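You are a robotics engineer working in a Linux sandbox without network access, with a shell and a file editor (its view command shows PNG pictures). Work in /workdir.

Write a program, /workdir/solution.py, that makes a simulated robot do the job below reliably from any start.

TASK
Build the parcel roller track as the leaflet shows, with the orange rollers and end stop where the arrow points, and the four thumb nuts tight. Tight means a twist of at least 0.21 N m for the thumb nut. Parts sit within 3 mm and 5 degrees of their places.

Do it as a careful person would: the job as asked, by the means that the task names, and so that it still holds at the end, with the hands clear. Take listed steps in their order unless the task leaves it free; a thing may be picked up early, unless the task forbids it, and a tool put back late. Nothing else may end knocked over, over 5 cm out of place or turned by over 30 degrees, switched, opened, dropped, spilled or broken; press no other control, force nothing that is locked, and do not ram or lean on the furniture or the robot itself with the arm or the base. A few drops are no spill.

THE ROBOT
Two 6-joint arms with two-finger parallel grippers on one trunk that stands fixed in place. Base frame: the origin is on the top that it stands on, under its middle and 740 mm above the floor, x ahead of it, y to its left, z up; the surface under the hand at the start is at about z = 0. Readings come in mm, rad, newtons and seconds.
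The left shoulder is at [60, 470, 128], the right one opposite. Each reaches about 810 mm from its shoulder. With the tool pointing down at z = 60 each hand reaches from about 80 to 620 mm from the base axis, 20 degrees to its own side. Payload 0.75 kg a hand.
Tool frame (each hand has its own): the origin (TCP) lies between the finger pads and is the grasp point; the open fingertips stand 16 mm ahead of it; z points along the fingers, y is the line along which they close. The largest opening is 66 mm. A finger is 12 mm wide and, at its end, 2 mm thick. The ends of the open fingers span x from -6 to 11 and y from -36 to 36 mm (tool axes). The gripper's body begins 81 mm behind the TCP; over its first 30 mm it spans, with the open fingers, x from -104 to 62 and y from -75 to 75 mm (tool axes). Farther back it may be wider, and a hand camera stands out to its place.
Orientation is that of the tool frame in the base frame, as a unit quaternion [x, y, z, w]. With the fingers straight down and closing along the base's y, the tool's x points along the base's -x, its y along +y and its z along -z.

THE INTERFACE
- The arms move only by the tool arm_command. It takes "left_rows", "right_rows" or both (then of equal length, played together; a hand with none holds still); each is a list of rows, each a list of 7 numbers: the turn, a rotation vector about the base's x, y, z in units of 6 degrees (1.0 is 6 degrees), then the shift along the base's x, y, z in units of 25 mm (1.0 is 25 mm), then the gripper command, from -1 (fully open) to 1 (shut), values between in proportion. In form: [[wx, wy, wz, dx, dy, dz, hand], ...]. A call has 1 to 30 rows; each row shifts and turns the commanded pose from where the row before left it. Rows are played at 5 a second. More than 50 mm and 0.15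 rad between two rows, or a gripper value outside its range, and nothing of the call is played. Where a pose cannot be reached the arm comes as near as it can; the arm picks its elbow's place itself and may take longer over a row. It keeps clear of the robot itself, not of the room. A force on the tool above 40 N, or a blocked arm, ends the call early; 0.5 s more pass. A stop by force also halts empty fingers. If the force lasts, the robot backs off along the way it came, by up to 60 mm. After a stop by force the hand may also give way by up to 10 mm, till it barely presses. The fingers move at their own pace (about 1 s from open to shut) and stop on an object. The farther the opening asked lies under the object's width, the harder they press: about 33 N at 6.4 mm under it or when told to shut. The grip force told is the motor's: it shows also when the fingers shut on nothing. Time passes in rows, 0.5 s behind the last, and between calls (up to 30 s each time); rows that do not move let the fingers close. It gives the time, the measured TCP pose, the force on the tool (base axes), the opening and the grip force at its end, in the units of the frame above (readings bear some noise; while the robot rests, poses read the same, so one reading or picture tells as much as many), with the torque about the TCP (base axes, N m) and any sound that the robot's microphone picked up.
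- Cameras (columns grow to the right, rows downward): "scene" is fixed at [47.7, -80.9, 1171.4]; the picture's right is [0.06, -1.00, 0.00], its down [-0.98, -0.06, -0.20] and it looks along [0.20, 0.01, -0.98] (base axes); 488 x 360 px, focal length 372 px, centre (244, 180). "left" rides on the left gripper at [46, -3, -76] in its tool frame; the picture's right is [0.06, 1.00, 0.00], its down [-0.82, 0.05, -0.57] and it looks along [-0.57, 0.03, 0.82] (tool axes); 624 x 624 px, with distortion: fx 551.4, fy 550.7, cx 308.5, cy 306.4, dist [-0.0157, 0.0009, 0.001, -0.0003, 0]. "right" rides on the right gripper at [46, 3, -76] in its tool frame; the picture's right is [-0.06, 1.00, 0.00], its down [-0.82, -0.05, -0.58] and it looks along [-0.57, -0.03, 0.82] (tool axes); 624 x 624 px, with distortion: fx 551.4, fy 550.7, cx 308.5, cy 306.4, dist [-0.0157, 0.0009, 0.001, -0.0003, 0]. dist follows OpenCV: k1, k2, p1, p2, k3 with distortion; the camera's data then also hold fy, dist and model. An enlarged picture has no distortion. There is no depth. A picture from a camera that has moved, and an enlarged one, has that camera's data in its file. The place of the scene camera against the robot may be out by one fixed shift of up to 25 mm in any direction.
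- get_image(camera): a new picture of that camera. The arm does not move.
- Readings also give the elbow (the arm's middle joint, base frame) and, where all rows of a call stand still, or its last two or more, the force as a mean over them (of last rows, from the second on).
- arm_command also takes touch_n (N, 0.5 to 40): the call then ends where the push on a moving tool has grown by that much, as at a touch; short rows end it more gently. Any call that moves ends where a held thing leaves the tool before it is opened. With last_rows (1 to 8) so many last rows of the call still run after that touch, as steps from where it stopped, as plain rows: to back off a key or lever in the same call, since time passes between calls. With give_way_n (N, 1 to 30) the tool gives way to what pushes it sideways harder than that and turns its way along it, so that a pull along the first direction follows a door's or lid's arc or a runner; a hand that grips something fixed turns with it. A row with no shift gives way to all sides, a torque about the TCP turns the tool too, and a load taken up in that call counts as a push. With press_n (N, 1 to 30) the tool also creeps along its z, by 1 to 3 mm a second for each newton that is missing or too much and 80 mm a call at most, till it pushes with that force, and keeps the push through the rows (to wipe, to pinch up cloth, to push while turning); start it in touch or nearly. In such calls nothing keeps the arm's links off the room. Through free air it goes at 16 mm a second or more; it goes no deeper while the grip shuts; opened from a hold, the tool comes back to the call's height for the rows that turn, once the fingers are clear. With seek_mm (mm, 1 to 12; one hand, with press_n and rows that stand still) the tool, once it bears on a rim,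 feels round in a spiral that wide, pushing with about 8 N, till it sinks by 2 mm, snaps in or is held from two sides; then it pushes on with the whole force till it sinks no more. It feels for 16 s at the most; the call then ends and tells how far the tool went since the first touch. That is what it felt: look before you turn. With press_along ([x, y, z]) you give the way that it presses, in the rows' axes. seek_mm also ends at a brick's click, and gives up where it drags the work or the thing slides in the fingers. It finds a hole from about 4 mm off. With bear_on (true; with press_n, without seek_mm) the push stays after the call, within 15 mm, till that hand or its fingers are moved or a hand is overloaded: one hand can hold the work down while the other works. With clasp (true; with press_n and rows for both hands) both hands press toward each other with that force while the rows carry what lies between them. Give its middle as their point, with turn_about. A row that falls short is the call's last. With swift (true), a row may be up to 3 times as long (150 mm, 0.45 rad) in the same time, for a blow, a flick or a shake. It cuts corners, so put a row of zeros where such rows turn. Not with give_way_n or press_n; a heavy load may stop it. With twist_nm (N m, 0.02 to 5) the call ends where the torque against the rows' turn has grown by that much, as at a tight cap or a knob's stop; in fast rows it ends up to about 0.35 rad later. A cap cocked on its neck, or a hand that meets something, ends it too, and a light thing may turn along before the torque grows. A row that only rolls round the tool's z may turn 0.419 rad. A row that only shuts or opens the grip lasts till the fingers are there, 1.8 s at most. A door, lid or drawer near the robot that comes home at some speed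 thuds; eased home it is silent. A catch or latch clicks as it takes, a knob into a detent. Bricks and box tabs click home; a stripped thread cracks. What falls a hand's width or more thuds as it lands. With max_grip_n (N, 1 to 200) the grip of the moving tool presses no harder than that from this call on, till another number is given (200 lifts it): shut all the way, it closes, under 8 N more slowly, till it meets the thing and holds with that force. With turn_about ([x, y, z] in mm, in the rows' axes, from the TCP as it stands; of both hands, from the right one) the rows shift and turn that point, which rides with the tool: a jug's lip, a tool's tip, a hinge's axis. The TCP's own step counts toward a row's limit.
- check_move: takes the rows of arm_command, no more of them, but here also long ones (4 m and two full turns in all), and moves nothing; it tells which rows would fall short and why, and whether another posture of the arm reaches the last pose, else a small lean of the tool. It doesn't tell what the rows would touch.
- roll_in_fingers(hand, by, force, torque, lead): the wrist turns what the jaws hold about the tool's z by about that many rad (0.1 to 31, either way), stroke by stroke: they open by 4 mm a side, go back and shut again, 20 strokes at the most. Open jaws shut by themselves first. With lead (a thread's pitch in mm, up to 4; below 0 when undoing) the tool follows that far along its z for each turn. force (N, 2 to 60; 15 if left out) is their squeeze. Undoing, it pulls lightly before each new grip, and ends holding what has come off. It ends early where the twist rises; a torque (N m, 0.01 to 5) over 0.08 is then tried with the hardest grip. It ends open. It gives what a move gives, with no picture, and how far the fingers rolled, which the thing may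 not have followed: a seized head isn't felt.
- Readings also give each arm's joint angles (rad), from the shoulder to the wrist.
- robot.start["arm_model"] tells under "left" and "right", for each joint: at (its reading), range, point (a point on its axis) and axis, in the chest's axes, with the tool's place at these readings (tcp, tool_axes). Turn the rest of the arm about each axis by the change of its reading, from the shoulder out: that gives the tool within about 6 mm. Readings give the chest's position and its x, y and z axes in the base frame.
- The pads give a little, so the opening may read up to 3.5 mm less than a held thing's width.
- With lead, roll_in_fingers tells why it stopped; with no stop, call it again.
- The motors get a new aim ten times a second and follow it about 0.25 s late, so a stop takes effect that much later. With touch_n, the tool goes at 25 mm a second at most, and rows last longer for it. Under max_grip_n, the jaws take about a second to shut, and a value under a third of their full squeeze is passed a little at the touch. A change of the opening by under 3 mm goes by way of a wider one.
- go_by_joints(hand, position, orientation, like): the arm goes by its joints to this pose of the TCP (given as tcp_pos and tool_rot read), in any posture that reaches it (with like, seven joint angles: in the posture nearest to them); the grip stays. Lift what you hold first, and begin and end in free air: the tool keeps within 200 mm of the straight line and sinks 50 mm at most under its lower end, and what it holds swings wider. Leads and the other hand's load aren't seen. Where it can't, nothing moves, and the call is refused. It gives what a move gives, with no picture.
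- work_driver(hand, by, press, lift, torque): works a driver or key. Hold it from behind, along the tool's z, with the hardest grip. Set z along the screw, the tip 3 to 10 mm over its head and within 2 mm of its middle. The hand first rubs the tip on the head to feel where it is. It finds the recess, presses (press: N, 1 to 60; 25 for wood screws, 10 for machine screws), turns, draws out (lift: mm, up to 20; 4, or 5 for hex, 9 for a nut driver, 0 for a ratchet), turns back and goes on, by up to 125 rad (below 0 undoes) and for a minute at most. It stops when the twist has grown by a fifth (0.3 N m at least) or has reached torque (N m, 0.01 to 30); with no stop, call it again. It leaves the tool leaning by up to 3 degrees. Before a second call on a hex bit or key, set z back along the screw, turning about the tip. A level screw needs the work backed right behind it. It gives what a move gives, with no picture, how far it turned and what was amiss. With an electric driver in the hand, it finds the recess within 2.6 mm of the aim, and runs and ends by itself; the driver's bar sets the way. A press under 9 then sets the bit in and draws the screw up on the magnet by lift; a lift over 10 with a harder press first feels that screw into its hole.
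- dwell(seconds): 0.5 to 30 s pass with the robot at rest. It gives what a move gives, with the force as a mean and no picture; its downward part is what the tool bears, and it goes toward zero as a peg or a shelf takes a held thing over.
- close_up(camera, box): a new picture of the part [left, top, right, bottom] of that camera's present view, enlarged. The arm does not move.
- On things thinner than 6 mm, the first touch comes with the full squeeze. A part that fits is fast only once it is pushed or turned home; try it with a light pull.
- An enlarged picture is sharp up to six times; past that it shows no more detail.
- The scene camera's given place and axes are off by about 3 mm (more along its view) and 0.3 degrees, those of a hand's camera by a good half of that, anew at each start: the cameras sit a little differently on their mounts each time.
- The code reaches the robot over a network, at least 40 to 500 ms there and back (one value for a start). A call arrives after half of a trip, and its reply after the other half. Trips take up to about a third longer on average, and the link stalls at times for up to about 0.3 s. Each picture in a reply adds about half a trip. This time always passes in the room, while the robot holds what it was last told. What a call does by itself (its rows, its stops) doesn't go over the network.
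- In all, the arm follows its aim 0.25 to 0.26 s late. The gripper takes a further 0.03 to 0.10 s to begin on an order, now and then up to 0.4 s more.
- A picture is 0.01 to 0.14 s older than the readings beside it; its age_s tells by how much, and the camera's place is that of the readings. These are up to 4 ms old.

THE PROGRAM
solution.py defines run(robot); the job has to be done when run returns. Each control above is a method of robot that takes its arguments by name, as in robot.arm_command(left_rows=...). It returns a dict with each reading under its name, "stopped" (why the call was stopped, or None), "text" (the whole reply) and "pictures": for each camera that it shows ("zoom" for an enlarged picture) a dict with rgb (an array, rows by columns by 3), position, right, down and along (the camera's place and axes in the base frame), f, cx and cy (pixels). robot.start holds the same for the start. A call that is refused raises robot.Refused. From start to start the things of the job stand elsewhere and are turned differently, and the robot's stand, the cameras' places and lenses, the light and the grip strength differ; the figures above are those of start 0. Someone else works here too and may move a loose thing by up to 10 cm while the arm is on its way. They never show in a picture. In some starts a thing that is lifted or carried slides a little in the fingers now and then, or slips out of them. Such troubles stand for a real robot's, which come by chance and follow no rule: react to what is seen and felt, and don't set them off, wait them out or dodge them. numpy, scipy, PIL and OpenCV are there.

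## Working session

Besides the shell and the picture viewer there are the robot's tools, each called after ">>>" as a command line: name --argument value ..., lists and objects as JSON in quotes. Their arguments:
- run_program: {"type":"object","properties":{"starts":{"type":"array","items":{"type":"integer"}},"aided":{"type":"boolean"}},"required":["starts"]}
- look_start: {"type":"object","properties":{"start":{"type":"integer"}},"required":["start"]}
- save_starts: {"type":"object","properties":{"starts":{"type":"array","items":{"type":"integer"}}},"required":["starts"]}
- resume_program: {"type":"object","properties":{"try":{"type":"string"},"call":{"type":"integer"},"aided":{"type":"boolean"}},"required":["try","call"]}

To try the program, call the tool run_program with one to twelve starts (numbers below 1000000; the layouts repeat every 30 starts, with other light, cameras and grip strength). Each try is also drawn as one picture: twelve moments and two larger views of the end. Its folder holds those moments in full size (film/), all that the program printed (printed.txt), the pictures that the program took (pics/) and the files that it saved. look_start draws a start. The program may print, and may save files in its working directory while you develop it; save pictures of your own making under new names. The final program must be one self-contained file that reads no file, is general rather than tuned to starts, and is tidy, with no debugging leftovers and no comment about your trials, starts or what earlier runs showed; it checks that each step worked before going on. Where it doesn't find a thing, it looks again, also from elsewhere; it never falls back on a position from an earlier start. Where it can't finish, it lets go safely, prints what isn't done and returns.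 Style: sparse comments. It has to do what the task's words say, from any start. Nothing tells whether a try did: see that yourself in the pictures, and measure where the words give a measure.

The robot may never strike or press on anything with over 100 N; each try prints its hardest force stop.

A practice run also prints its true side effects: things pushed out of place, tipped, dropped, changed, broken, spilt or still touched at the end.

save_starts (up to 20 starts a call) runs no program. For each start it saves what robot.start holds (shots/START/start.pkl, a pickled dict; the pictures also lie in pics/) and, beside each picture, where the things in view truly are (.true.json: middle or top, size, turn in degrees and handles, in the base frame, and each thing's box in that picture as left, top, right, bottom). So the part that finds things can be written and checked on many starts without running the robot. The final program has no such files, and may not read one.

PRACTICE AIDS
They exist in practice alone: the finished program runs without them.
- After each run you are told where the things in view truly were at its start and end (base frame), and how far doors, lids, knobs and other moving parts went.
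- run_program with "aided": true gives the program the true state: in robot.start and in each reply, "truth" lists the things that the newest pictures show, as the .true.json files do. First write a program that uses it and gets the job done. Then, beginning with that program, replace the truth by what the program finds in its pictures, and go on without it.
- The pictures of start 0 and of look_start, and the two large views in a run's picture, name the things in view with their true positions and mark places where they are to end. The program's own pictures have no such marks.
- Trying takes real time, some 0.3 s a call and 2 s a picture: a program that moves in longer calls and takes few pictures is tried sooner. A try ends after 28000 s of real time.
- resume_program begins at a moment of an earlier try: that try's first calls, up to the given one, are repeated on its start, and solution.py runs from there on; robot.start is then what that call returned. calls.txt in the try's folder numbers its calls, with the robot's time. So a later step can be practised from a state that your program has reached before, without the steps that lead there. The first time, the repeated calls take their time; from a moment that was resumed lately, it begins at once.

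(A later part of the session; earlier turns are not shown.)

```bash
cd /workdir; cat src/g_plan.py
```

```text
# ---------------------------------------------------------------- planning

class Trouble(Exception):
    pass


PICK_GAP, PLACE_GAP, LIFT, HOVER = 12., 6., 65., 22.
# The way of a hand that takes a part: how far back along the fingers, and how far up.
TAKING = np.array([[0, 0], [20, 0], [40, 0], [LIFT, 0], [0, 35]])
DEAR, HOPELESS = 14., 300.

# The tool's pose in a part's frame, the width between the fingers, and how far back they are clear of the part.
Grasp = namedtuple('Grasp', 'index T width depth cost')
# An arm takes a part, turned by spin, and brings it to the pose end: in a goal, on the table, or for the move after.
Move = namedtuple('Move', 'cost arm grasp end goal after spin part', defaults=[None] * 5)


def entry_height(kind):
    """How high a part is when it first meets the studs or the rails."""
    return 49. if kind in ROLLERS else STUD_TOP


def grasps(kind):
    found, pad = [], DOWN @ shift(0 if kind == 'nut' else -2, 0, -12)
    for across, low, high, tips, offsets in SECTIONS[kind]:
        for face in range(4 if kind in BEAMS else 1):
            width, height = (high - low, across) if face % 2 else (across, high - low)
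            for x in offsets:
                for p in DEG * np.array([0, 10, -10, 20, -20, 30, -30, 40, -40]):
                    if abs(x) > 40 and x * p < 0 or kind == 'rail' and face % 2 and x in NOTCHES:
                        continue
                    T = shift(x, 0, (low + high) / 2) @ turn('x', face * PI / 2) @ shift(z=tips + 4 + 6 * abs(np.sin(p)) - height / 2)
                    found.append(Grasp(len(found), T @ turn('y', p) @ pad, width, (height - tips + 8) / np.cos(p),
                                       (p / DEG / 15) ** 2 + abs(x) / 6))
    return found


def symmetries(kind):
    """Turns that leave a part the same, with their costs."""
    yaws = np.arange(0, 360, {'spacer': 15, 'nut': 30}.get(kind, 180)) * DEG
    rolls = (0, 10, -10, 17, -17, 25, -25) if kind in ROLLERS else (0,)
    return np.array([turn('z', y) @ turn('x', r * DEG) for y in yaws for r in rolls]), np.tile(np.square(rolls) / 150, len(yaws))


class Space:
    """What an arm has to keep clear of."""

    def __init__(self, world, arm, ignore=None, alone=False):
        self.arm, self.other, self.shunned = arm, None, world.shunned
        bodies = [(p.shape, world.where(p)) for p in world.parts if p.found and p is not ignore and p.holder is not arm]
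        bodies += world.fixtures() + [(FOOT, pose(a.shoulder * [1, 1, 0])) for a in world.arms.values()]
        bodies += [(LEAFLET, T) for T in world.leaflets]
        boxes = [(T[:3, :3] @ M.T, apply(T, box.mean(0)), abs(M @ (box[1] - box[0])) / 2, r)
                 for shape, T in bodies for box, (M, r) in zip(shape.boxes, shape.rounding)]
        self.R, self.centre, self.half, self.radius = map(np.array, zip(*boxes))
        self.extent = (abs(self.R) @ self.half[..., None])[..., 0]
        if not alone:
            other = world.other(arm)
            rolls = np.arange(0, 6, .5) if other.held and other.held.kind == 'nut' else [0]
            centres, radii = other.balls(other.a + np.outer(rolls, np.eye(6)[5]))
            tips = apply(other.tool(), [[0, y, z] for y in (-30, 30) for z in (-5, -50)])
            self.other = np.vstack([*centres, tips]), np.r_[np.tile(radii, len(rolls)), 25, 25, 38, 38]

    def distance(self, X, horizon):
        """From each point to the nearest thing, up to the horizon."""
        flat_X = X.reshape(-1, 3)
        least = np.full(len(flat_X), float(horizon))
        lo, hi = self.centre - self.extent - horizon, self.centre + self.extent + horizon
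        for i in np.flatnonzero(((lo < flat_X.max(0)) & (hi > flat_X.min(0))).all(1)):
            q = abs((flat_X - self.centre[i]) @ self.R[i]) - self.half[i]
            across = np.hypot(*np.maximum(q[:, :2] + self.radius[i], 0).T) - self.radius[i]
            least = np.minimum(least, np.hypot(np.maximum(across, 0), np.maximum(q[:, 2], 0)))
        if self.other:
            for centre, r in zip(*self.other):
                least = np.minimum(least, norm(flat_X - centre) - r - 10)
        return least.reshape(X.shape[:-1])

    def clearance(self, A, width, held=None, horizon=30):
        """For a stack of postures: the room round the fingers and what they hold, and round the rest of the arm."""
        T = self.arm.tool(A)
        X = apply(T, FINGER_POINTS + np.multiply.outer(width, SPREAD))
        hand = np.minimum(self.distance(X, horizon), 3 * X[..., 2]).min(-1)
        if held:
            X = apply(T @ held.T, held.shape.skin)
            hand = np.minimum(hand, np.minimum(self.distance(X, horizon), X[..., 2]).min(-1))
        centres, radii = self.arm.balls(A)
        return hand, (np.minimum(self.distance(centres, horizon + radii.max()), centres[..., 2] - 30) - radii).min(-1)

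    def strain(self, poses, way):
        """The postures along the way to each tool pose, and a cost for joints near their limits and for earlier trouble there."""
        A = self.arm.solve(np.stack([shift(z=up) @ poses @ shift(z=-back) for back, up in way], 1))
        room = self.arm.room(A).min(1)
        cost = np.where(room > 0, .6 / (abs(room) + .08), np.inf)
        for T in self.shunned:
            cost += 5 * (norm(poses[:, :3, 3] - T[:3, 3]) < 30) * ((poses * T)[:, :3, :3].sum((1, 2)) > 2.8)
        return A, cost

    def site_costs(self, poses, widths, way, sweep=False):
        """The cost of each tool pose as a place to work at; with sweep, the hand has to turn a third round there."""
        cost = np.full(poses.shape[:-2], np.inf)
        k = poses[..., 2, 2] < (-.99 if sweep else -.6)
        A, cost[k] = self.strain(poses[k], way)
        A, k = A[cost[k] < np.inf], cost < np.inf
        if sweep:
            A = np.concatenate([A] + [A[:, :1] + [0, 0, 0, 0, 0, r] for r in .4 * np.arange(1, 7)], 1)
            cost[k] += np.where(self.arm.room(A[:, -1]) > 0, 0, np.inf)
        if len(A):
            fingers, rest = (c.min(1) for c in self.clearance(A, np.broadcast_to(widths, k.shape)[k][:, None]))
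            tight = 4 / (abs(fingers) + .3) + 15 / np.maximum(rest, 1) + .1 * (A[:, 0, 5] + 3.5 * sweep) ** 2
            cost[k] += np.where((fingers > .7) & (rest > 8), tight, np.inf)
        return cost

    def meeting_costs(self, poses):
        """The cost of each tool pose as a place to meet the other hand; the wrist has to stay on its own side."""
        cost = np.full(poses.shape[:-2], np.inf)
        k = (poses[..., 2, 2] < .05) & (self.arm.wrist(poses)[..., 1] * self.arm.side > 90)
        cost[k] = self.strain(poses[k], TAKING[[0, 3]])[1] + 6 * (1 + poses[k][:, 2, 2]) ** 2
        return cost

    def route(self, goal):
        """Postures that lead the arm to the goal through free air."""
        arm = self.arm

        def room(A):
            return np.minimum(*self.clearance(A, arm.width, arm.held))

        def free(a, b):
            """Near its two ends, the way may be as narrow as they are."""
            A = np.linspace(a, b, int(abs(b - a) @ [25, 25, 18, 8, 10, 8]) + 2)
            X = arm.tool(A)[:, :3, 3]
            margin = np.minimum(narrow + (.15 - np.minimum(narrow, 0) / 120) * norm((X[:, None] - ends) * [1, 1, 0]), 19).min(1)
            return (room(A) >= margin).all() and X[:, 2].min() > min(100, X[0, 2], X[-1, 2]) - 5

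        def raised(a, z):
            T = arm.tool(a)
            b = arm.solve(shift(z=max(0, z - T[2, 3])) @ T)
            return np.clip(a + wrap(b - a), arm.limits[0] - .05, arm.limits[1] + .05)

        ends = arm.tool(np.array([arm.a, goal]))[:, :3, 3]
        narrow = np.clip(room(np.array([arm.a, goal])) - 3, [-np.inf, -1], 19)
        if narrow.min() > 17 and free(arm.a, goal):
            return [goal]
        rng = np.random.default_rng(0)
        for detours in 0, 40:
            for z in 135, 170, 220, 280:
                a, b = raised(arm.a, z), raised(goal, z)
                if not (free(arm.a, a) and free(b, goal)):
                    continue
                if free(a, b):
                    return [a, b, goal]
                for k in range(detours):
                    via = a + (b - a) * rng.uniform(0, 1, 6) + rng.normal(0, .15 + k / 60, 6) * [1, .5, .5, 0, 0, 1]
                    via[3:5] = (a + b)[3] / 2, ((a + b)[[1, 2, 4]].sum() / 2) - via[1] - via[2]
                    if arm.room(via) > 0 and free(a, via) and free(via, b):
                        return [a, via, b, goal]
        raise Trouble('no free way for the %s arm' % arm.name)

    def viewpoints(self, target, distances, margin):
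        """Free postures in which the arm's camera looks at the target."""
        leans = [turn('y', p * DEG) @ turn('x', r * DEG) for p, r in ((0, 0), (-18, 0), (18, 0), (-10, 14), (-10, -14), (-32, 0))]
        poses = np.array([flat(*target, az * DEG) @ lean @ DOWN @ shift(.57 * d - 46, 0, 76 - .82 * d)
                          for d in distances for az in range(0, 360, 20) for lean in leans])
        A = self.arm.solve(poses)
        A = A[(self.arm.room(A) > .1) & (poses[:, 2, 3] > 100 + margin) & (abs(poses[:, 1, 3]) < 620) & (poses[:, 0, 3] > 60)]
        return A[np.minimum(*self.clearance(A, 66, horizon=margin + 1)) >= margin] if len(A) else A


def cheapest(*ways):
    return [min(moves, key=lambda m: m.cost) for moves in zip(*ways)]


class Planner:
    """Plans for one kind of part. Ways are lists with the best move for each arm and grasp."""

    def __init__(self, world, kind, present=None):
        self.world, self.kind, self.arms, self.grasps = world, kind, list(world.arms.values()), grasps(kind)
        if present:
            self.grasps.append(present.grasp._replace(index=len(self.grasps), T=inv(present.part.T), cost=DEAR))
        self.holds = [(arm, g) for arm in self.arms for g in self.grasps]
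        self.spins, self.spin_costs = symmetries(kind)
        self.poses = self.spins @ np.array([[g.T] for g in self.grasps])

    def site(self, T, part, gap=PICK_GAP, way=TAKING, sweep=False):
        """For each arm and grasp, the least cost of working on a part at T, and the turn of the part that gives it."""
        widths = [[g.width + gap] for g in self.grasps]
        cost = np.vstack([Space(self.world, arm, part, alone=True).site_costs(T @ self.poses, widths, way, sweep)
                          for arm in self.arms]) + self.spin_costs
        return cost.min(1), self.spins[cost.argmin(1)]

    def taking(self, site, ways):
        cost = site[0] + [m.cost for m in ways]
        k = cost.argmin()
        return ways[k]._replace(cost=cost[k], spin=site[1][k])

    def direct(self, goal, part=None):
        way = np.outer([0, .3, .6, 1], [0, entry_height(self.kind) + HOVER - goal[2, 3]])
        site = self.site(self.world.where(self.world.bed) @ goal, part, PLACE_GAP, way, self.kind == 'nut')
        return [Move(c + g.cost, arm, g, goal @ s, goal) for (arm, g), c, s in zip(self.holds, *site)]

    def free_spots(self, part):
        """Some poses on the table with room round them, first those that both arms reach."""
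        yaws = [0] if self.kind in ROUND else DEG * np.arange(0, 180, 15)
        spots = np.array([flat(x, y, 10 * (self.kind in ROLLERS), yaw)
                          for x in range(110, 520, 15) for y in range(-300, 340, 15) for yaw in yaws])
        X = apply(spots, part.shape.skin[::len(part.shape.skin) // 40 + 1])
        room = Space(self.world, self.arms[0], part, alone=True).distance(X, 40)
        room = np.min([room, X[..., 0] - 20, norm(X[..., :2]) / 2.5 - 28], (0, 2))
        reach = np.max([norm(spots[:, :2, 3] - arm.shoulder[:2]) for arm in self.arms], 0)
        rank = np.where(room > 12, np.maximum(reach, 545) - 2.5 * room, np.inf)
        for _ in range(16):
            k = rank.argmin()
            if rank[k] < np.inf:
                yield spots[k], room[k]
            rank[norm(X - X[k]).max(1) < 45 + .3 * part.shape.size] = np.inf

    def by_table(self, part, ways):
        """Ways that lay the part down, for it to be taken anew."""
        best = [Move(np.inf, arm, g) for arm, g in self.holds]
        for spot, room in self.free_spots(part):
            site = self.site(spot, part)
            onward = min(self.taking(site, ways).cost, HOPELESS) + 3 + 60 / room
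            best = cheapest(best, [Move(c + .3 * g.cost + onward, arm, g, spot @ s) for (arm, g), c, s in zip(self.holds, *site)])
        return best

    def by_hand(self, part, ways):
        """Ways that pass the part to the other hand, which so gets at another of its sides."""
        n, m = self.poses.shape[:2]
        balls, radii = apply(self.poses, HAND_BALLS[:, :3]), HAND_BALLS[:, 3]
        gaps = np.array([(cdist(balls.reshape(-1, 3), own).reshape(n * m, -1, len(own)) - radii - radii[:, None]).min((1, 2))
                         for own in balls[:, 0]])
        crowding = np.where(gaps > 10, 80 / np.maximum(gaps, 1), np.inf)
        turns = PI / 4 * np.arange(8)
        meetings = np.array([flat(x, 0, 170, yaw) @ turn('x', roll) for x in (250, 320) for yaw in turns for roll in turns])
        costs = [Space(self.world, arm, part, alone=True).meeting_costs(meetings[:, None, None] @ self.poses) for arm in self.arms]
        best = []
        for giver, giving, taking, onward in zip(self.arms, costs, costs[::-1], (ways[n:], ways[:n])):
            taking = (taking + [[move.cost] for move in onward]).reshape(len(meetings), -1)
            for g in self.grasps:
                cost = giving[:, g.index, :1] + taking + crowding[g.index]
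                k, i, s = np.unravel_index(cost.argmin(), (len(meetings), n, m))
                best.append(Move(cost.min() + .3 * g.cost + 20, giver, g, meetings[k], None, onward[i]._replace(spin=self.spins[s])))
        return best

    def detours(self, part, direct):
        by_table = ways = self.by_table(part, direct)
        for _ in range(2 * (self.kind in BEAMS)):
            ways = cheapest(by_table, self.by_hand(part, cheapest(direct, ways)))
        return ways

    def next_move(self, goals):
        """Shares the loose parts out among the goals, and gives the hardest of those moves. Those lying askew go first."""
        parts = [p for p in self.world.of(self.kind) if p.goal is None and not p.lost]
        parts = [p for p in parts if p.askew] or parts
        sites = [self.site(self.world.where(p), p) for p in parts]
        ways = [self.direct(goal, parts[0] if parts[0].askew else None) for goal in goals]
        cost = np.minimum([[self.taking(site, w).cost for w in ways] for site in sites], 100)
        for i, j in sorted(zip(*linear_sum_assignment(cost)), key=lambda ij: (cost[ij] > DEAR, -cost[ij])):
            move = self.taking(sites[i], cheapest(ways[j], self.detours(parts[i], ways[j])) if cost[i, j] > DEAR else ways[j])
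            if move.cost < HOPELESS:
                return move._replace(part=parts[i])
        raise Trouble('no arm can bring a %s to its place' % NAMES[self.kind])

    def instead(self, move, goals):
        """For a part held as at present, a move that leads to a fresh grasp. With no goals, it only lays the part down."""
        ways = cheapest([Move(np.inf, arm, g) for arm, g in self.holds], *[self.direct(goal) for goal in goals])
        ways = self.detours(move.part, ways) if goals else self.by_table(move.part, ways)
        other = ways[(self.arms.index(move.arm) + 1) * len(self.grasps) - 1]
        return other._replace(part=move.part) if other.cost < np.inf else None
```

```bash
cd /workdir; sed -n 1,340p src/i_job.py
```

```text
# ---------------------------------------------------------------- the job

# Small shifts to try when a part has caught on a stud.
DITHER = np.array([[0, 0], [0, 0], [1, 0], [-.5, .9], [-.5, -.9], [.5, .9], [.5, -.9]])


class Job(Rig):
    def __init__(self, robot):
        super().__init__(robot)
        self.move, self.site, self.failures, self.bed_astray = None, None, 0, False

    # ------------------------------------------------------------ finding

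    def park(self):
        for arm in self.arms:
            if self.world.bed.found:
                self.travel(arm, arm.aside(PI / 2, 230, 270))
            else:
                self.swing(arm, arm.aside(PI / 2, 230, 270))

    def review(self, view, part):
        """Fits the parts to a picture; tells whether it shows this loose part at or near its pose."""
        world = self.world
        n, share = world.observe(view).get(part, (0, 0))
        if share < .5 and part.holder is None and not part.askew:
            if world.acquire_lying(view, part, part.T, max(.66, share + .25)):
                return True
        return share > .35 and n >= 15

    def survey(self):
        """Finds the parts, and learns from them where the arms and cameras truly are."""
        world = self.world
        self.park()
        for _ in range(3):
            overview = self.overview()
            discover(world, overview)
            if world.bed.found:
                break
        else:
            raise Trouble('the track bed is not to be seen')
        find_leaflets(world, overview)
        views = []
        for arm in self.arms:
            own = np.array([p.T[:3, 3] for p in world.known() if (p.T - world.bed.T)[1, 3] * arm.side > 0] or [world.bed.T[:3, 3]])
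            middle = world.bed.T[:3, 3] * [1, 1, 0]
            targets = [middle, middle, middle + [0, 70 * arm.side, 0], own.mean(0), own[(own[:, 1] * arm.side).argmax()] - [0, 60 * arm.side, 0],
                       middle + [120, 100 * arm.side, 0], middle]
            count = 0
            for target in targets * 2:
                view = self.calibrate(arm, target, count)
                views += [view] * bool(view)
                count += bool(view)
                if count == len(targets):
                    break
            else:
                raise Trouble('the %s camera does not show the parts' % arm.name)
            self.make_way(arm)
        world.refit(views + [overview])
        discover(world, overview)
        find_leaflets(world, overview)

    def calibrate(self, arm, target, count):
        """Looks at the target from where that tells most about the arm."""
        world, space = self.world, Space(self.world, arm)
        A = space.viewpoints(target, (420,) if count == 0 else (280, 350), 70 if count < 2 else 40)
        A = A[np.random.default_rng(len(A)).permutation(len(A))[:120]]
        if not len(A):
            return None
        gains = []
        for a in A:
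            T, G = world.frame(arm, {arm.name: a})
            D = inv(adjoint(T)) @ (G - world.frame(world.bed)[1]) / doubt(.5, .5, .002, .002)[:, None]
            gains.append(np.linalg.slogdet(np.eye(6) + D @ world.P @ D.T)[1] * (count > 0) - .3 * abs(a - arm.a).max()
                         - 8 * (1 + T[2, 2]) * (count == 0))
        try:
            self.travel(arm, A[np.argmax(gains)])
        except Trouble:
            return None
        view, saved = self.look(arm), world.save()
        if count == 0:
            world.aim(view)
        if mean_share(world.observe(view, limit=12 if count < 3 else 6)) < .5:
            world.restore(saved)
            return None
        return view

    def aim_at(self, target, distances, arm, earlier=()):
        """Brings a hand's camera to look at a spot from a new side: steeply down, or unlike the earlier views."""
        self.grip(arm, 66)
        A = Space(self.world, arm, alone=True).viewpoints(target, distances, 30)
        A = A[(abs(A - arm.a).max(1) > .3) & (self.eye(arm, A)[:, 2, 2] < -.72)] if len(A) else A
        if len(A):
            avoid = np.array([view.given[:3, 2] for view in earlier] or [[0, 0, 1]])
            goal = A[np.argmin(4 * (self.eye(arm, A)[:, :3, 2] @ avoid.T).max(1) + .4 * abs(A - arm.a).max(1))]
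            self.clear_for(arm, goal[None])
            self.travel(arm, goal)

    def look_at(self, target, distances, earlier=()):
        arm = min(self.arms, key=lambda a: norm(a.shoulder[:2] - target[:2]))
        self.aim_at(target, distances, arm, earlier)
        return self.look(arm)

    def verify(self, part):
        """Looks at a loose part from near by, and gives it up if it is not there."""
        self.world.blur(part, doubt(1.5, 0, 0, 1 / part.shape.size))
        if not any(self.review(self.look_at(self.world.where(part)[:3, 3], d), part) for d in ((280, 340), (240, 400))):
            self.world.lose(part)
            part.found = False

    def find_on_bed(self, part):
        """Looks whether a part that has left the fingers lies in one of its places, or hangs over it on the studs."""
        world, last = self.world, self.world.where(part)
        for goal in self.open_goals(part.kind):
            T = world.where(world.bed) @ goal
            if part.lost and norm((T - last)[:2, 3]) < 60:
                view = self.look_at(T[:3, 3], (280, 340))
                world.jostle()
                world.observe(view)
                tilts = [shift(z=STUD_STEP - goal[2, 3] - STUD_X * abs(p)) @ turn('y', p) for p in (0, .025, -.025, .05, -.05)]
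                nudges = [np.eye(4)] + tilts[:{'rail': 5, 'bar': 5, 'stop': 1, 'spacer': 1}.get(part.kind, 0)]
                if world.acquire([view], part, lambda D: world.put(part, T @ D, world.bed, doubt(1, 1.5, .01, .01)), nudges, .66):
                    part.seat = goal
                    part.goal = goal if part.off_seat() < 2.8 else None

    def locate(self, part):
        """Looks for a fallen beam from several sides, since it may lie any way up, and on other things."""
        world = self.world
        self.park()
        views, last = [self.overview()], world.where(part)[:3, 3] * [1, 1, 0]
        for count in range(8):
            world.observe(views[-1])
            silhouettes = Silhouettes(world, views[-4:], part)
            T = silhouettes.line(last)
            if count > 2 and T is not None and fit_beam(world, views[-3:], part, T, silhouettes.axis):
                part.found = True
                return
            views.append(self.look_at(last if T is None else T[:3, 3] * [1, 1, count > 0], (330, 400), views[-3:]))

    def search(self, kind):
        """Looks for missing parts of a kind: where they were last, then from above, then all over the table."""
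        world = self.world

        def missing():
            return [p for p in world.of(kind) if p.lost]

        def scan(x, y, distances=(330, 400)):
            view = self.look_at(np.array([x, y, 0.]), distances)
            world.observe(view)
            area = np.clip([[x - 220, x + 220], [y - 220, y + 220]], *np.array(AREA).T[..., None])
            for part in discover(world, view, area, [kind]):
                self.verify(part)

        for part in missing():
            if part.found and kind != 'nut':
                self.find_on_bed(part)
            if part.lost and part.askew:
                self.locate(part)
            for distances in ((330, 380), (420, 480)) * part.found:
                if part.lost:
                    scan(*world.where(part)[:2, 3], distances)
        if missing():
            self.park()
            view = self.overview()
            world.observe(view)
            for part in discover(world, view, kinds=[kind]):
                self.verify(part)
            spots = np.array([[x, y, 0.] for y in (0, -170, 170, -340, 340, 500, -480) for x in (140, 320, 500)])
            racks = [T[:3, 3] for shape, T in world.fixtures() if shape is RACK and kind in ROLLERS]
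            for x, y, _ in racks[::2] + sorted(spots, key=lambda X: coverage(world, view, X)):
                if missing():
                    scan(x, y)
        for part in missing():
            part.askew = kind in BEAMS
        if missing():
            world.ruled_out = []
            raise Trouble('a %s is not to be found' % NAMES[kind])

    def relocate(self):
        self.park()
        if not find_bed(self.world, self.overview()):
            raise Trouble('the track bed is not to be seen')
        self.bed_astray = False

    # ------------------------------------------------------------ carrying

    def clear_for(self, arm, A, reach=80):
        """Moves the other arm away if it is near any of these postures, or within reach of the fingers."""
        centres, radii = arm.balls(A)
        centres = np.concatenate([centres, apply(arm.tool(A), [[0, 0, -30]])], 1)
        there, sizes = Space(self.world, arm).other
        gap = (norm(centres[:, :, None] - there) - np.r_[radii, max(reach, 80)][:, None] - sizes).min()
        if gap < 45 and not self.world.other(arm).held:
            self.make_way(self.world.other(arm))

    def grip_pose(self, move):
        return self.world.where(move.part) @ move.spin @ move.grasp.T

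    def sight(self, move):
        """Looks at the part from the hand that is to take it; gives the pose to grip it in."""
        world, arm, part = self.world, move.arm, move.part
        planned, view = self.grip_pose(move), self.look(arm)
        if part.holder in self.arms:
            self.follow([view], part)
            return self.grip_pose(move)
        world.blur(part, doubt(1, 0, 0, .5 / part.shape.size))
        if not self.review(view, part):
            world.lose(part)
            raise Trouble('the %s is not where it was' % NAMES[part.kind])
        if part.kind == 'nut':
            world.turn_faces(view, part)
        if part.shape.size > 100:
            silhouettes, T = Silhouettes(world, [view, world.accept(self.shoot('scene'))], part), world.where(part)
            thickness = abs(T[2, 1:3]) @ (part.shape.hi - part.shape.lo)[1:] - 4
            slide, _ = silhouettes.slide(apply(T, silhouettes.axis), T[:3, 0], 2., thickness)
            if abs(slide) > 8:
                part.T = part.T @ shift(slide)
                world.blur(part, np.array([4, 1, 0, 0, 0, .005]), part)
        T = self.grip_pose(move)
        cost = Space(world, arm, part, alone=True).site_costs(T[None], move.grasp.width + PICK_GAP - 2, TAKING[:3])
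        if norm((T - planned)[:3, 3]) > 25 or np.isinf(cost[0]):
            raise Trouble('the %s has to be taken another way' % NAMES[part.kind])
        return T

    def take(self, move):
        """Closes the fingers on a part that lies somewhere, or is in the other hand."""
        world, arm, part, grasp = self.world, move.arm, move.part, move.grasp
        T = self.site = self.grip_pose(move)
        start = arm.solve(T @ shift(z=-LIFT))
        self.clear_for(arm, start[None], part.shape.size)
        arm.squeeze = -1.
        self.travel(arm, start)
        self.glide(arm, T @ shift(z=8 - LIFT))
        T = self.sight(move)
        self.grip(arm, grasp.width + PICK_GAP)
        points, over = np.array([[-30., 0, 16], [30, 0, 16]]), shift(z=-grasp.depth)
        self.glide(arm, T @ over)
        T = self.sight(move)
        if self.miss(arm, T @ over, points) > 2:
            self.settle(arm, T @ over, points, 2, 4)
        self.glide(arm, T @ shift(z=-6), 6)
        self.settle(arm, T, points, .8, 4)
        self.grip(arm, 0)
        if not grasp.width - 4.5 < arm.width < grasp.width + 2:
            part.lost = part.holder not in self.arms
            raise Trouble('the fingers missed the %s' % NAMES[part.kind])
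        world.put(part, world.where(part) @ move.spin, arm, doubt(1, 1, .006, .006))
        arm.held, world.other(arm).held = part, None
        self.move, self.site, self.failures = move, None, 0

    def pick(self, move):
        arm, part = move.arm, move.part
        may_stick = part.askew or part.holder is self.world.bed
        self.take(move)
        if may_stick:
            self.withdraw(arm)
        else:
            self.rise(arm, LIFT)
        if not arm.held:
            raise Trouble('the %s sticks' % NAMES[part.kind])
        self.follow([self.look(arm)], part)

    def hand_over(self, move):
        giver, part = move.arm, move.part
        self.site = move.end @ move.grasp.T
        meeting = giver.solve(self.site)
        self.clear_for(giver, meeting[None], part.shape.size)
        self.travel(giver, meeting)
        self.follow([self.look(giver)], part)
        self.take(move.after._replace(part=part))
        self.grip(giver, move.grasp.width + PICK_GAP)
        self.rise(giver, 0, LIFT)
        self.grip(giver, 66)
        self.follow([self.look(giver), self.look(move.after.arm)], part)
        self.make_way(giver)

    def withdraw(self, arm):
        """Lifts a hand straight up, clear of the studs. It lets go of a part that sticks."""
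        for _ in range(12):
            T = arm.tool()
            if T[2, 3] > 120:
                break
            self.rise(arm, 14, speed=7, touching=True)
            if arm.held and arm.tool()[2, 3] < T[2, 3] + 6:
                self.glide(arm, T, 7, touching=True)
                self.abandon(arm)

    def abandon(self, arm):
        """Opens the fingers; where the part then lies has to be found out."""
        part = arm.held
        self.release(arm, None, self.world.where(part))
        self.world.lay(part, part.T * [[1], [1], [0], [1]])
        part.lost, part.askew = True, part.kind in BEAMS

    def follow(self, views, part):
        """Fits pictures of a held part, which may have slid in the fingers."""
        world, built = self.world, []
        for view in views:
            result = world.observe(view, [p for p in world.known() if p is not part])
            built += [result[p] for p in world.built() if p in result]
        if len(views) > 1 and sum(n * (s - .3) for n, s in built) < 0:
            self.bed_astray = True
            raise Trouble('the track bed is not where it was')
        if world.track(views, part) < .3:
            raise Trouble('the %s is not to be seen in the fingers' % NAMES[part.kind])

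    def seat(self, move):
        """Where the part belongs on the bed; a roller goes by the rails as they lie."""
        if move.part.kind not in ROLLERS:
            return move.end
        x = move.goal[0, 3]
        a, b = sorted((apply(p.T, [x * np.sign(p.T[0, 0]), 0, 0]) for p in self.world.of('rail')), key=lambda X: X[1])
        return flat(*(a + b)[:2] / 2, 0, np.arctan2(a[0] - b[0], b[1] - a[1])) @ shift(-x) @ move.end

    def target(self, z):
        """The tool pose that holds the part right over its place, at height z."""
        world, move = self.world, self.move
        return world.where(world.bed) @ shift(z=z - move.end[2, 3]) @ self.seat(move) @ inv(move.part.T)

    def heights(self):
        """How high the two ends of the held part are."""
        part = self.move.part
        return apply(self.world.where(part), key_points(part.kind)[:2])[:, 2]

    def watch(self, touched=False):
        arm, part = self.move.arm, self.move.part
        if touched:
            self.world.blur(self.world.bed, doubt(.7, 0, 0, .003))
        X = np.vstack([key_points(part.kind) + d for d in 45 * np.r_[np.eye(3), -np.eye(3)]])
        self.follow(self.look_together(arm, apply(self.world.where(part), X)), part)

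    def enter(self, arm, part):
        """Brings the held part onto the studs or into the notches."""
        entry = entry_height(part.kind)

        def settle(z, tolerance, tries=8, aside=np.eye(4)):
            self.settle(arm, aside @ self.target(entry + z), apply(part.T, key_points(part.kind)), tolerance, tries)

        self.site = self.target(self.move.end[2, 3])
```

```bash
cd /workdir; sed -n 341,660p src/i_job.py
```

```text
        above = arm.solve(self.target(entry + HOVER))
        self.clear_for(arm, np.array([above, arm.solve(self.site)]), part.shape.size)
        self.travel(arm, above)
        self.glide(arm, self.target(entry + HOVER - 6))
        self.post_watcher(arm, part)
        for aside in [shift(*d) for d in (1.6 * DITHER[:5] if part.kind == 'nut' else .8 * DITHER)]:
            self.world.jostle()
            settle(9, 1.5)
            for _ in range(4):
                self.watch()
                if self.miss(arm, self.target(self.heights().mean()), apply(part.T, key_points(part.kind))) < 2.5:
                    break
                settle(8, 1.)
            if (self.move.grasp.T @ part.T)[2, 2] < np.cos((7 if part.kind == 'nut' else 14) * DEG):
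                raise Trouble('the %s is askew in the fingers' % NAMES[part.kind])
            settle(5.5, 1.2, 3, aside)
            settle(2.5, .7, 7, aside)
            if part.kind == 'nut':
                if self.start_thread(arm):
                    return
            else:
                self.glide(arm, aside @ self.target(entry - 7), 3, touching=True)
                self.watch(touched=True)
                if self.heights().max() < entry - 3.5 and np.ptp(self.heights()) < 4.5:
                    return
            self.rise(arm, entry + 12 - self.heights().min())
        raise Trouble('the %s does not go in' % NAMES[part.kind])

    def pass_step(self, arm, part):
        """Lowers the held part over the step of the studs; where it catches, it is stirred round."""
        for radius in 0, 1.3, 2, 1.6, 2.6:
            self.glide(arm, self.target(STUD_STEP + 2.5), 3, touching=True)
            if radius:
                self.stir(arm, self.target(STUD_STEP - 5), radius)
            else:
                self.glide(arm, self.target(STUD_STEP - 5), 2, touching=True)
            self.watch(touched=True)
            if self.heights().max() < STUD_STEP - 1.3:
                return
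        raise Trouble('the %s does not go down' % NAMES[part.kind])

    def lower(self, arm, part):
        bottom = self.move.end[2, 3]
        for _ in range(3):
            z = self.heights().mean()
            for z in [*np.linspace(z, bottom + 3, max(0, int((z - bottom + 5) / 9)) + 1)[1:], bottom + .3, bottom - .3, bottom - 1.5]:
                if self.heights().mean() < bottom + 1.2:
                    return
                self.glide(arm, self.target(z), 5, touching=True)
                if self.heights().mean() > z + 6:
                    break
            if self.heights().mean() < bottom + 1.2:
                return
            self.rise(arm, 2)
            self.watch(touched=True)
        raise Trouble('the %s does not go down' % NAMES[part.kind])

    def release(self, arm, holder, T):
        part = arm.held
        self.grip(arm, self.move.grasp.width + PLACE_GAP)
        self.world.put(part, T, holder, doubt(1, .5, .5 / part.shape.size, 1 / part.shape.size))
        arm.held = None

    def place(self, move):
        world, arm, part = self.world, move.arm, move.part
        if arm.held:
            self.enter(arm, part)
            if part.kind not in ROLLERS + ('nut',):
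                self.pass_step(arm, part)
            if part.kind != 'nut':
                self.lower(arm, part)
            self.leave(move)
        if part.kind == 'nut':
            self.fasten(move)
        self.rise(arm, max(entry_height(part.kind) + HOVER - 5 - part.seat[2, 3], 30))
        self.grip(arm, 66)
        self.confirm(arm, part)
        part.goal, self.move, self.site = move.goal, None, None

    def leave(self, move):
        """Lets go of a part in its place; a nut is still at the top of its thread."""
        world, part = self.world, move.part
        part.seat = self.seat(move)
        z = np.clip(world.where(part)[2, 3], STUD_TOP - 3.5, STUD_TOP - 2) if part.kind == 'nut' else part.seat[2, 3]
        self.release(move.arm, world.bed, shift(z=z - part.seat[2, 3]) @ world.where(world.bed) @ part.seat)

    def confirm(self, arm, part):
        """Looks whether a part that was just let go sits in its place."""
        world = self.world
        world.jostle()
        for distances in None, (230, 280), (330, 380):
            if distances:
                self.aim_at(world.where(part)[:3, 3], distances, arm)
            if part.kind == 'nut':
                world.blur(part, doubt(0, 1.5, 0, 0))
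            if self.review(self.look(arm), part):
                break
        else:
            part.lost = part.kind != 'nut'
            raise Trouble('the %s is not to be seen in its place' % NAMES[part.kind])
        if part.off_seat() > 2.8:
            raise Trouble('the %s does not sit in its place' % NAMES[part.kind])

    def set_down(self, move):
        """Lays the held part on the table."""
        world, arm, part = self.world, move.arm, move.part
        T = self.site = move.end @ move.grasp.T
        above = arm.solve(arm.within_reach(shift(z=LIFT) @ T))
        self.clear_for(arm, above[None], part.shape.size)
        self.travel(arm, above)
        self.glide(arm, shift(z=33) @ T)
        world.track([self.look(arm)], part)
        slid = apply(T @ part.T, part.shape.middle) - apply(move.end, part.shape.middle)
        T = shift(-slid[0], -slid[1], max(-slid[2], -1)) @ T
        for z in 12, 4:
            self.glide(arm, shift(z=z) @ T, 6, touching=True)
        for z in 0, -1, -2:
            if arm.tool()[2, 3] > T[2, 3] + .7:
                self.glide(arm, shift(z=z) @ T, 4, touching=True)
        self.release(arm, None, move.end)
        world.lay(part, move.end)
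        self.move = self.site = None
        self.rise(arm, 0, LIFT - 8)
        self.grip(arm, 66)
        if part.askew or not self.review(self.look(arm), part):
            world.lose(part)

    # ------------------------------------------------------------ the nuts

    def start_thread(self, arm):
        """Sets the held nut on the stud and turns it; tells whether it then holds against a light pull."""
        self.send(arm, np.zeros((8, 6)), press_n=3)
        nut = pose(R=arm.drive.command[:3, :3]) @ arm.held.T
        self.send(arm, [np.r_[-nut[:3, 2] * .13 / (6 * DEG), 0, 0, 0]] * 16, press_n=3, turn_about=nut[:3, 3].tolist())
        z = self.world.where(arm.held)[2, 3]
        self.send(arm, np.zeros((7, 6)), press_n=4, press_along=nut[:3, 2].tolist())
        return self.world.where(arm.held)[2, 3] < min(z + 2.5, STUD_TOP + .5)

    def fasten(self, move):
        """Runs a started nut down, stroke by stroke, and tightens it."""
        world, arm, nut = self.world, move.arm, move.part
        wide = move.grasp.width + 10

        def posture(height, roll=None):
            a = arm.solve(world.where(world.bed) @ shift(z=height) @ nut.seat @ move.grasp.T)
            return a if roll is None else np.r_[a[:5], roll]

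        rolls = np.arange(*arm.limits[:, 5], .1)
        fingers, rest = Space(world, arm, nut).clearance(np.array([posture(0, r) for r in rolls]), wide)
        blocked, middle = rolls[(fingers < .5) | (rest < 6)], posture(0)[5] + 1.2
        first = max(blocked[blocked < middle - 1], default=rolls[0]) + .15
        last = min(blocked[blocked > middle + 1], default=rolls[-1]) - .15
        seated, axis = False, np.array([[0, 0, 12.]])
        if norm((arm.tool() - world.where(nut))[:2, 3]) > 8:
            self.clear_for(arm, posture(35)[None])
            self.travel(arm, posture(35))
        for _ in range(30):
            height = max(0, (nut.T - nut.seat)[2, 3])
            self.grip(arm, wide)
            self.glide(arm, arm.tool(posture(height + 18, arm.a[5])))
            self.roll(arm, first - arm.a[5])
            self.settle(arm, arm.tool(posture(height + 13, first)), axis, 1.8, 4)
            self.settle(arm, arm.tool(posture(height, first)), axis, .8, 5)
            if seated and self.tighten(arm, last - first):
                nut.T = shift(z=-min(height, 1)) @ nut.T
                self.grip(arm, wide)
                return
            if not seated:
                self.grip(arm, move.grasp.width - 3)
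                stopped = self.roll(arm, last - first, twist_nm=.1)
            if arm.width < move.grasp.width - 5:
                nut.lost = True
                raise Trouble('the nut is not on its stud')
            drop = PITCH * (arm.a[5] - first) / (2 * PI)
            nut.T = shift(z=-min(drop, height)) @ nut.T
            seated = not seated and stopped or height - drop < -.3
        raise Trouble('a nut does not get tight')

    def tighten(self, arm, room):
        """Turns the nut slowly with the hardest grip; tells whether the twist got high enough."""
        self.grip(arm, 0)
        if not self.roll(arm, min(room - .4, 1.5), .025, twist_nm=.2):
            return False
        twists = []
        while len(twists) < 12 and max(twists, default=0) < FIRM:
            self.roll(arm, .02)
            twists.append(arm.twist)
        return max(twists) > TIGHT + .08

    # ------------------------------------------------------------ the order of work

    def free_hands(self):
        """After a mishap: notes what the hands still hold, and lifts them clear."""
        move = self.move
        for arm in self.arms:
            part = arm.held
            if part and arm.width < move.grasp.width - 6:
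                self.site = None
                if part.kind == 'nut' and move.goal is not None and norm((arm.tool() - self.target(STUD_TOP))[:3, 3]) < 5:
                    self.leave(move)
                else:
                    self.abandon(arm)
            if not arm.held and arm.squeeze > -.9:
                self.grip(arm, min(arm.width + 10, 66) if arm.width > 5 else 20)
                self.rise(arm, 0, 35, 7, touching=True)
            self.withdraw(arm)
            if not arm.held:
                self.grip(arm, 66)

    def recover(self):
        """Chooses how to go on: with the same move, with a fresh grasp, or by looking for the part."""
        self.free_hands()
        if self.site is not None:
            self.world.shunned.append(self.site)
        move, self.site = self.move, None
        if move and move.arm.held:
            self.failures += not self.bed_astray
            if self.failures > (move.goal is not None and move.part.kind != 'nut'):
                self.move = Planner(self.world, move.part.kind, move).instead(move, self.open_goals(move.part.kind)) or move
                move.part.askew = move.part.kind in BEAMS
        elif move and not (move.part.kind == 'nut' and move.part.holder is self.world.bed and not move.part.lost):
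            self.move = None

    def step(self, kind):
        if self.bed_astray:
            self.relocate()
        if self.move is None:
            self.search(kind)
            goals = self.open_goals(kind)
            if not goals:
                return
            try:
                move = Planner(self.world, kind).next_move(goals)
            except Trouble:
                for part in self.world.of(kind):
                    if part.goal is None:
                        self.verify(part)
                raise
            self.pick(move)
        while self.move.after:
            self.hand_over(self.move)
        if self.move.goal is None:
            self.set_down(self.move)
        else:
            self.place(self.move)

    def open_goals(self, kind):
        return [g for g in GOALS[kind] if not any(p.goal is g for p in self.world.of(kind))]

    def build(self):
        for kind in GOALS:
            steps, upset = 0, False
            while self.open_goals(kind):
                steps += 1
                if steps > 10 + 4 * COUNT[kind]:
                    raise Trouble('the %ss do not get into place' % NAMES[kind])
                try:
                    if upset:
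                        self.recover()
                    upset = False
                    self.step(kind)
                except Trouble as trouble:
                    upset = True
                    print('Trying again:', trouble)

    def put_back(self):
        self.free_hands()
        if self.move and self.move.arm.held:
            self.move = Planner(self.world, self.move.part.kind, self.move).instead(self.move, []) or self.move
            if self.move.goal is None and not self.move.after:
                self.set_down(self.move)

    def let_go(self):
        """Lowers what a hand still holds until it rests on something."""
        for arm in self.arms:
            if arm.held:
                self.send(arm, [[0, 0, 0, 0, 0, -.1]] * max(1, int(self.world.lowest(arm.held) / 2.5)), touch_n=10)
                self.abandon(arm)
                self.withdraw(arm)

    def inspect(self):
        world = self.world
        if len(world.built()) > 1:
            view = self.look_at(world.where(world.bed)[:3, 3], (360, 420))
            world.jostle()
            for part, (n, share) in world.observe(view).items():
                if part.goal is not None and n > 40 and (share < .15 or part.off_seat() > 3):
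                    part.goal = None

    def finish(self):
        """Puts down what is still held, looks the work over and clears the hands away; gives the parts not in place."""
        for action in self.put_back, self.let_go, self.inspect, self.park:
            try:
                action()
            except Trouble as trouble:
                print('While clearing away:', trouble)
        return [NAMES[p.kind] for p in self.world.parts[1:] if p.goal is None]


def run(robot):
    job = Job(robot)
    try:
        job.survey()
        job.build()
    except Trouble as trouble:
        print('Giving up:', trouble)
    left = job.finish()
    print('Not done: ' + ', '.join(left) if left else 'Done: the track is built and its nuts are tight.')
```

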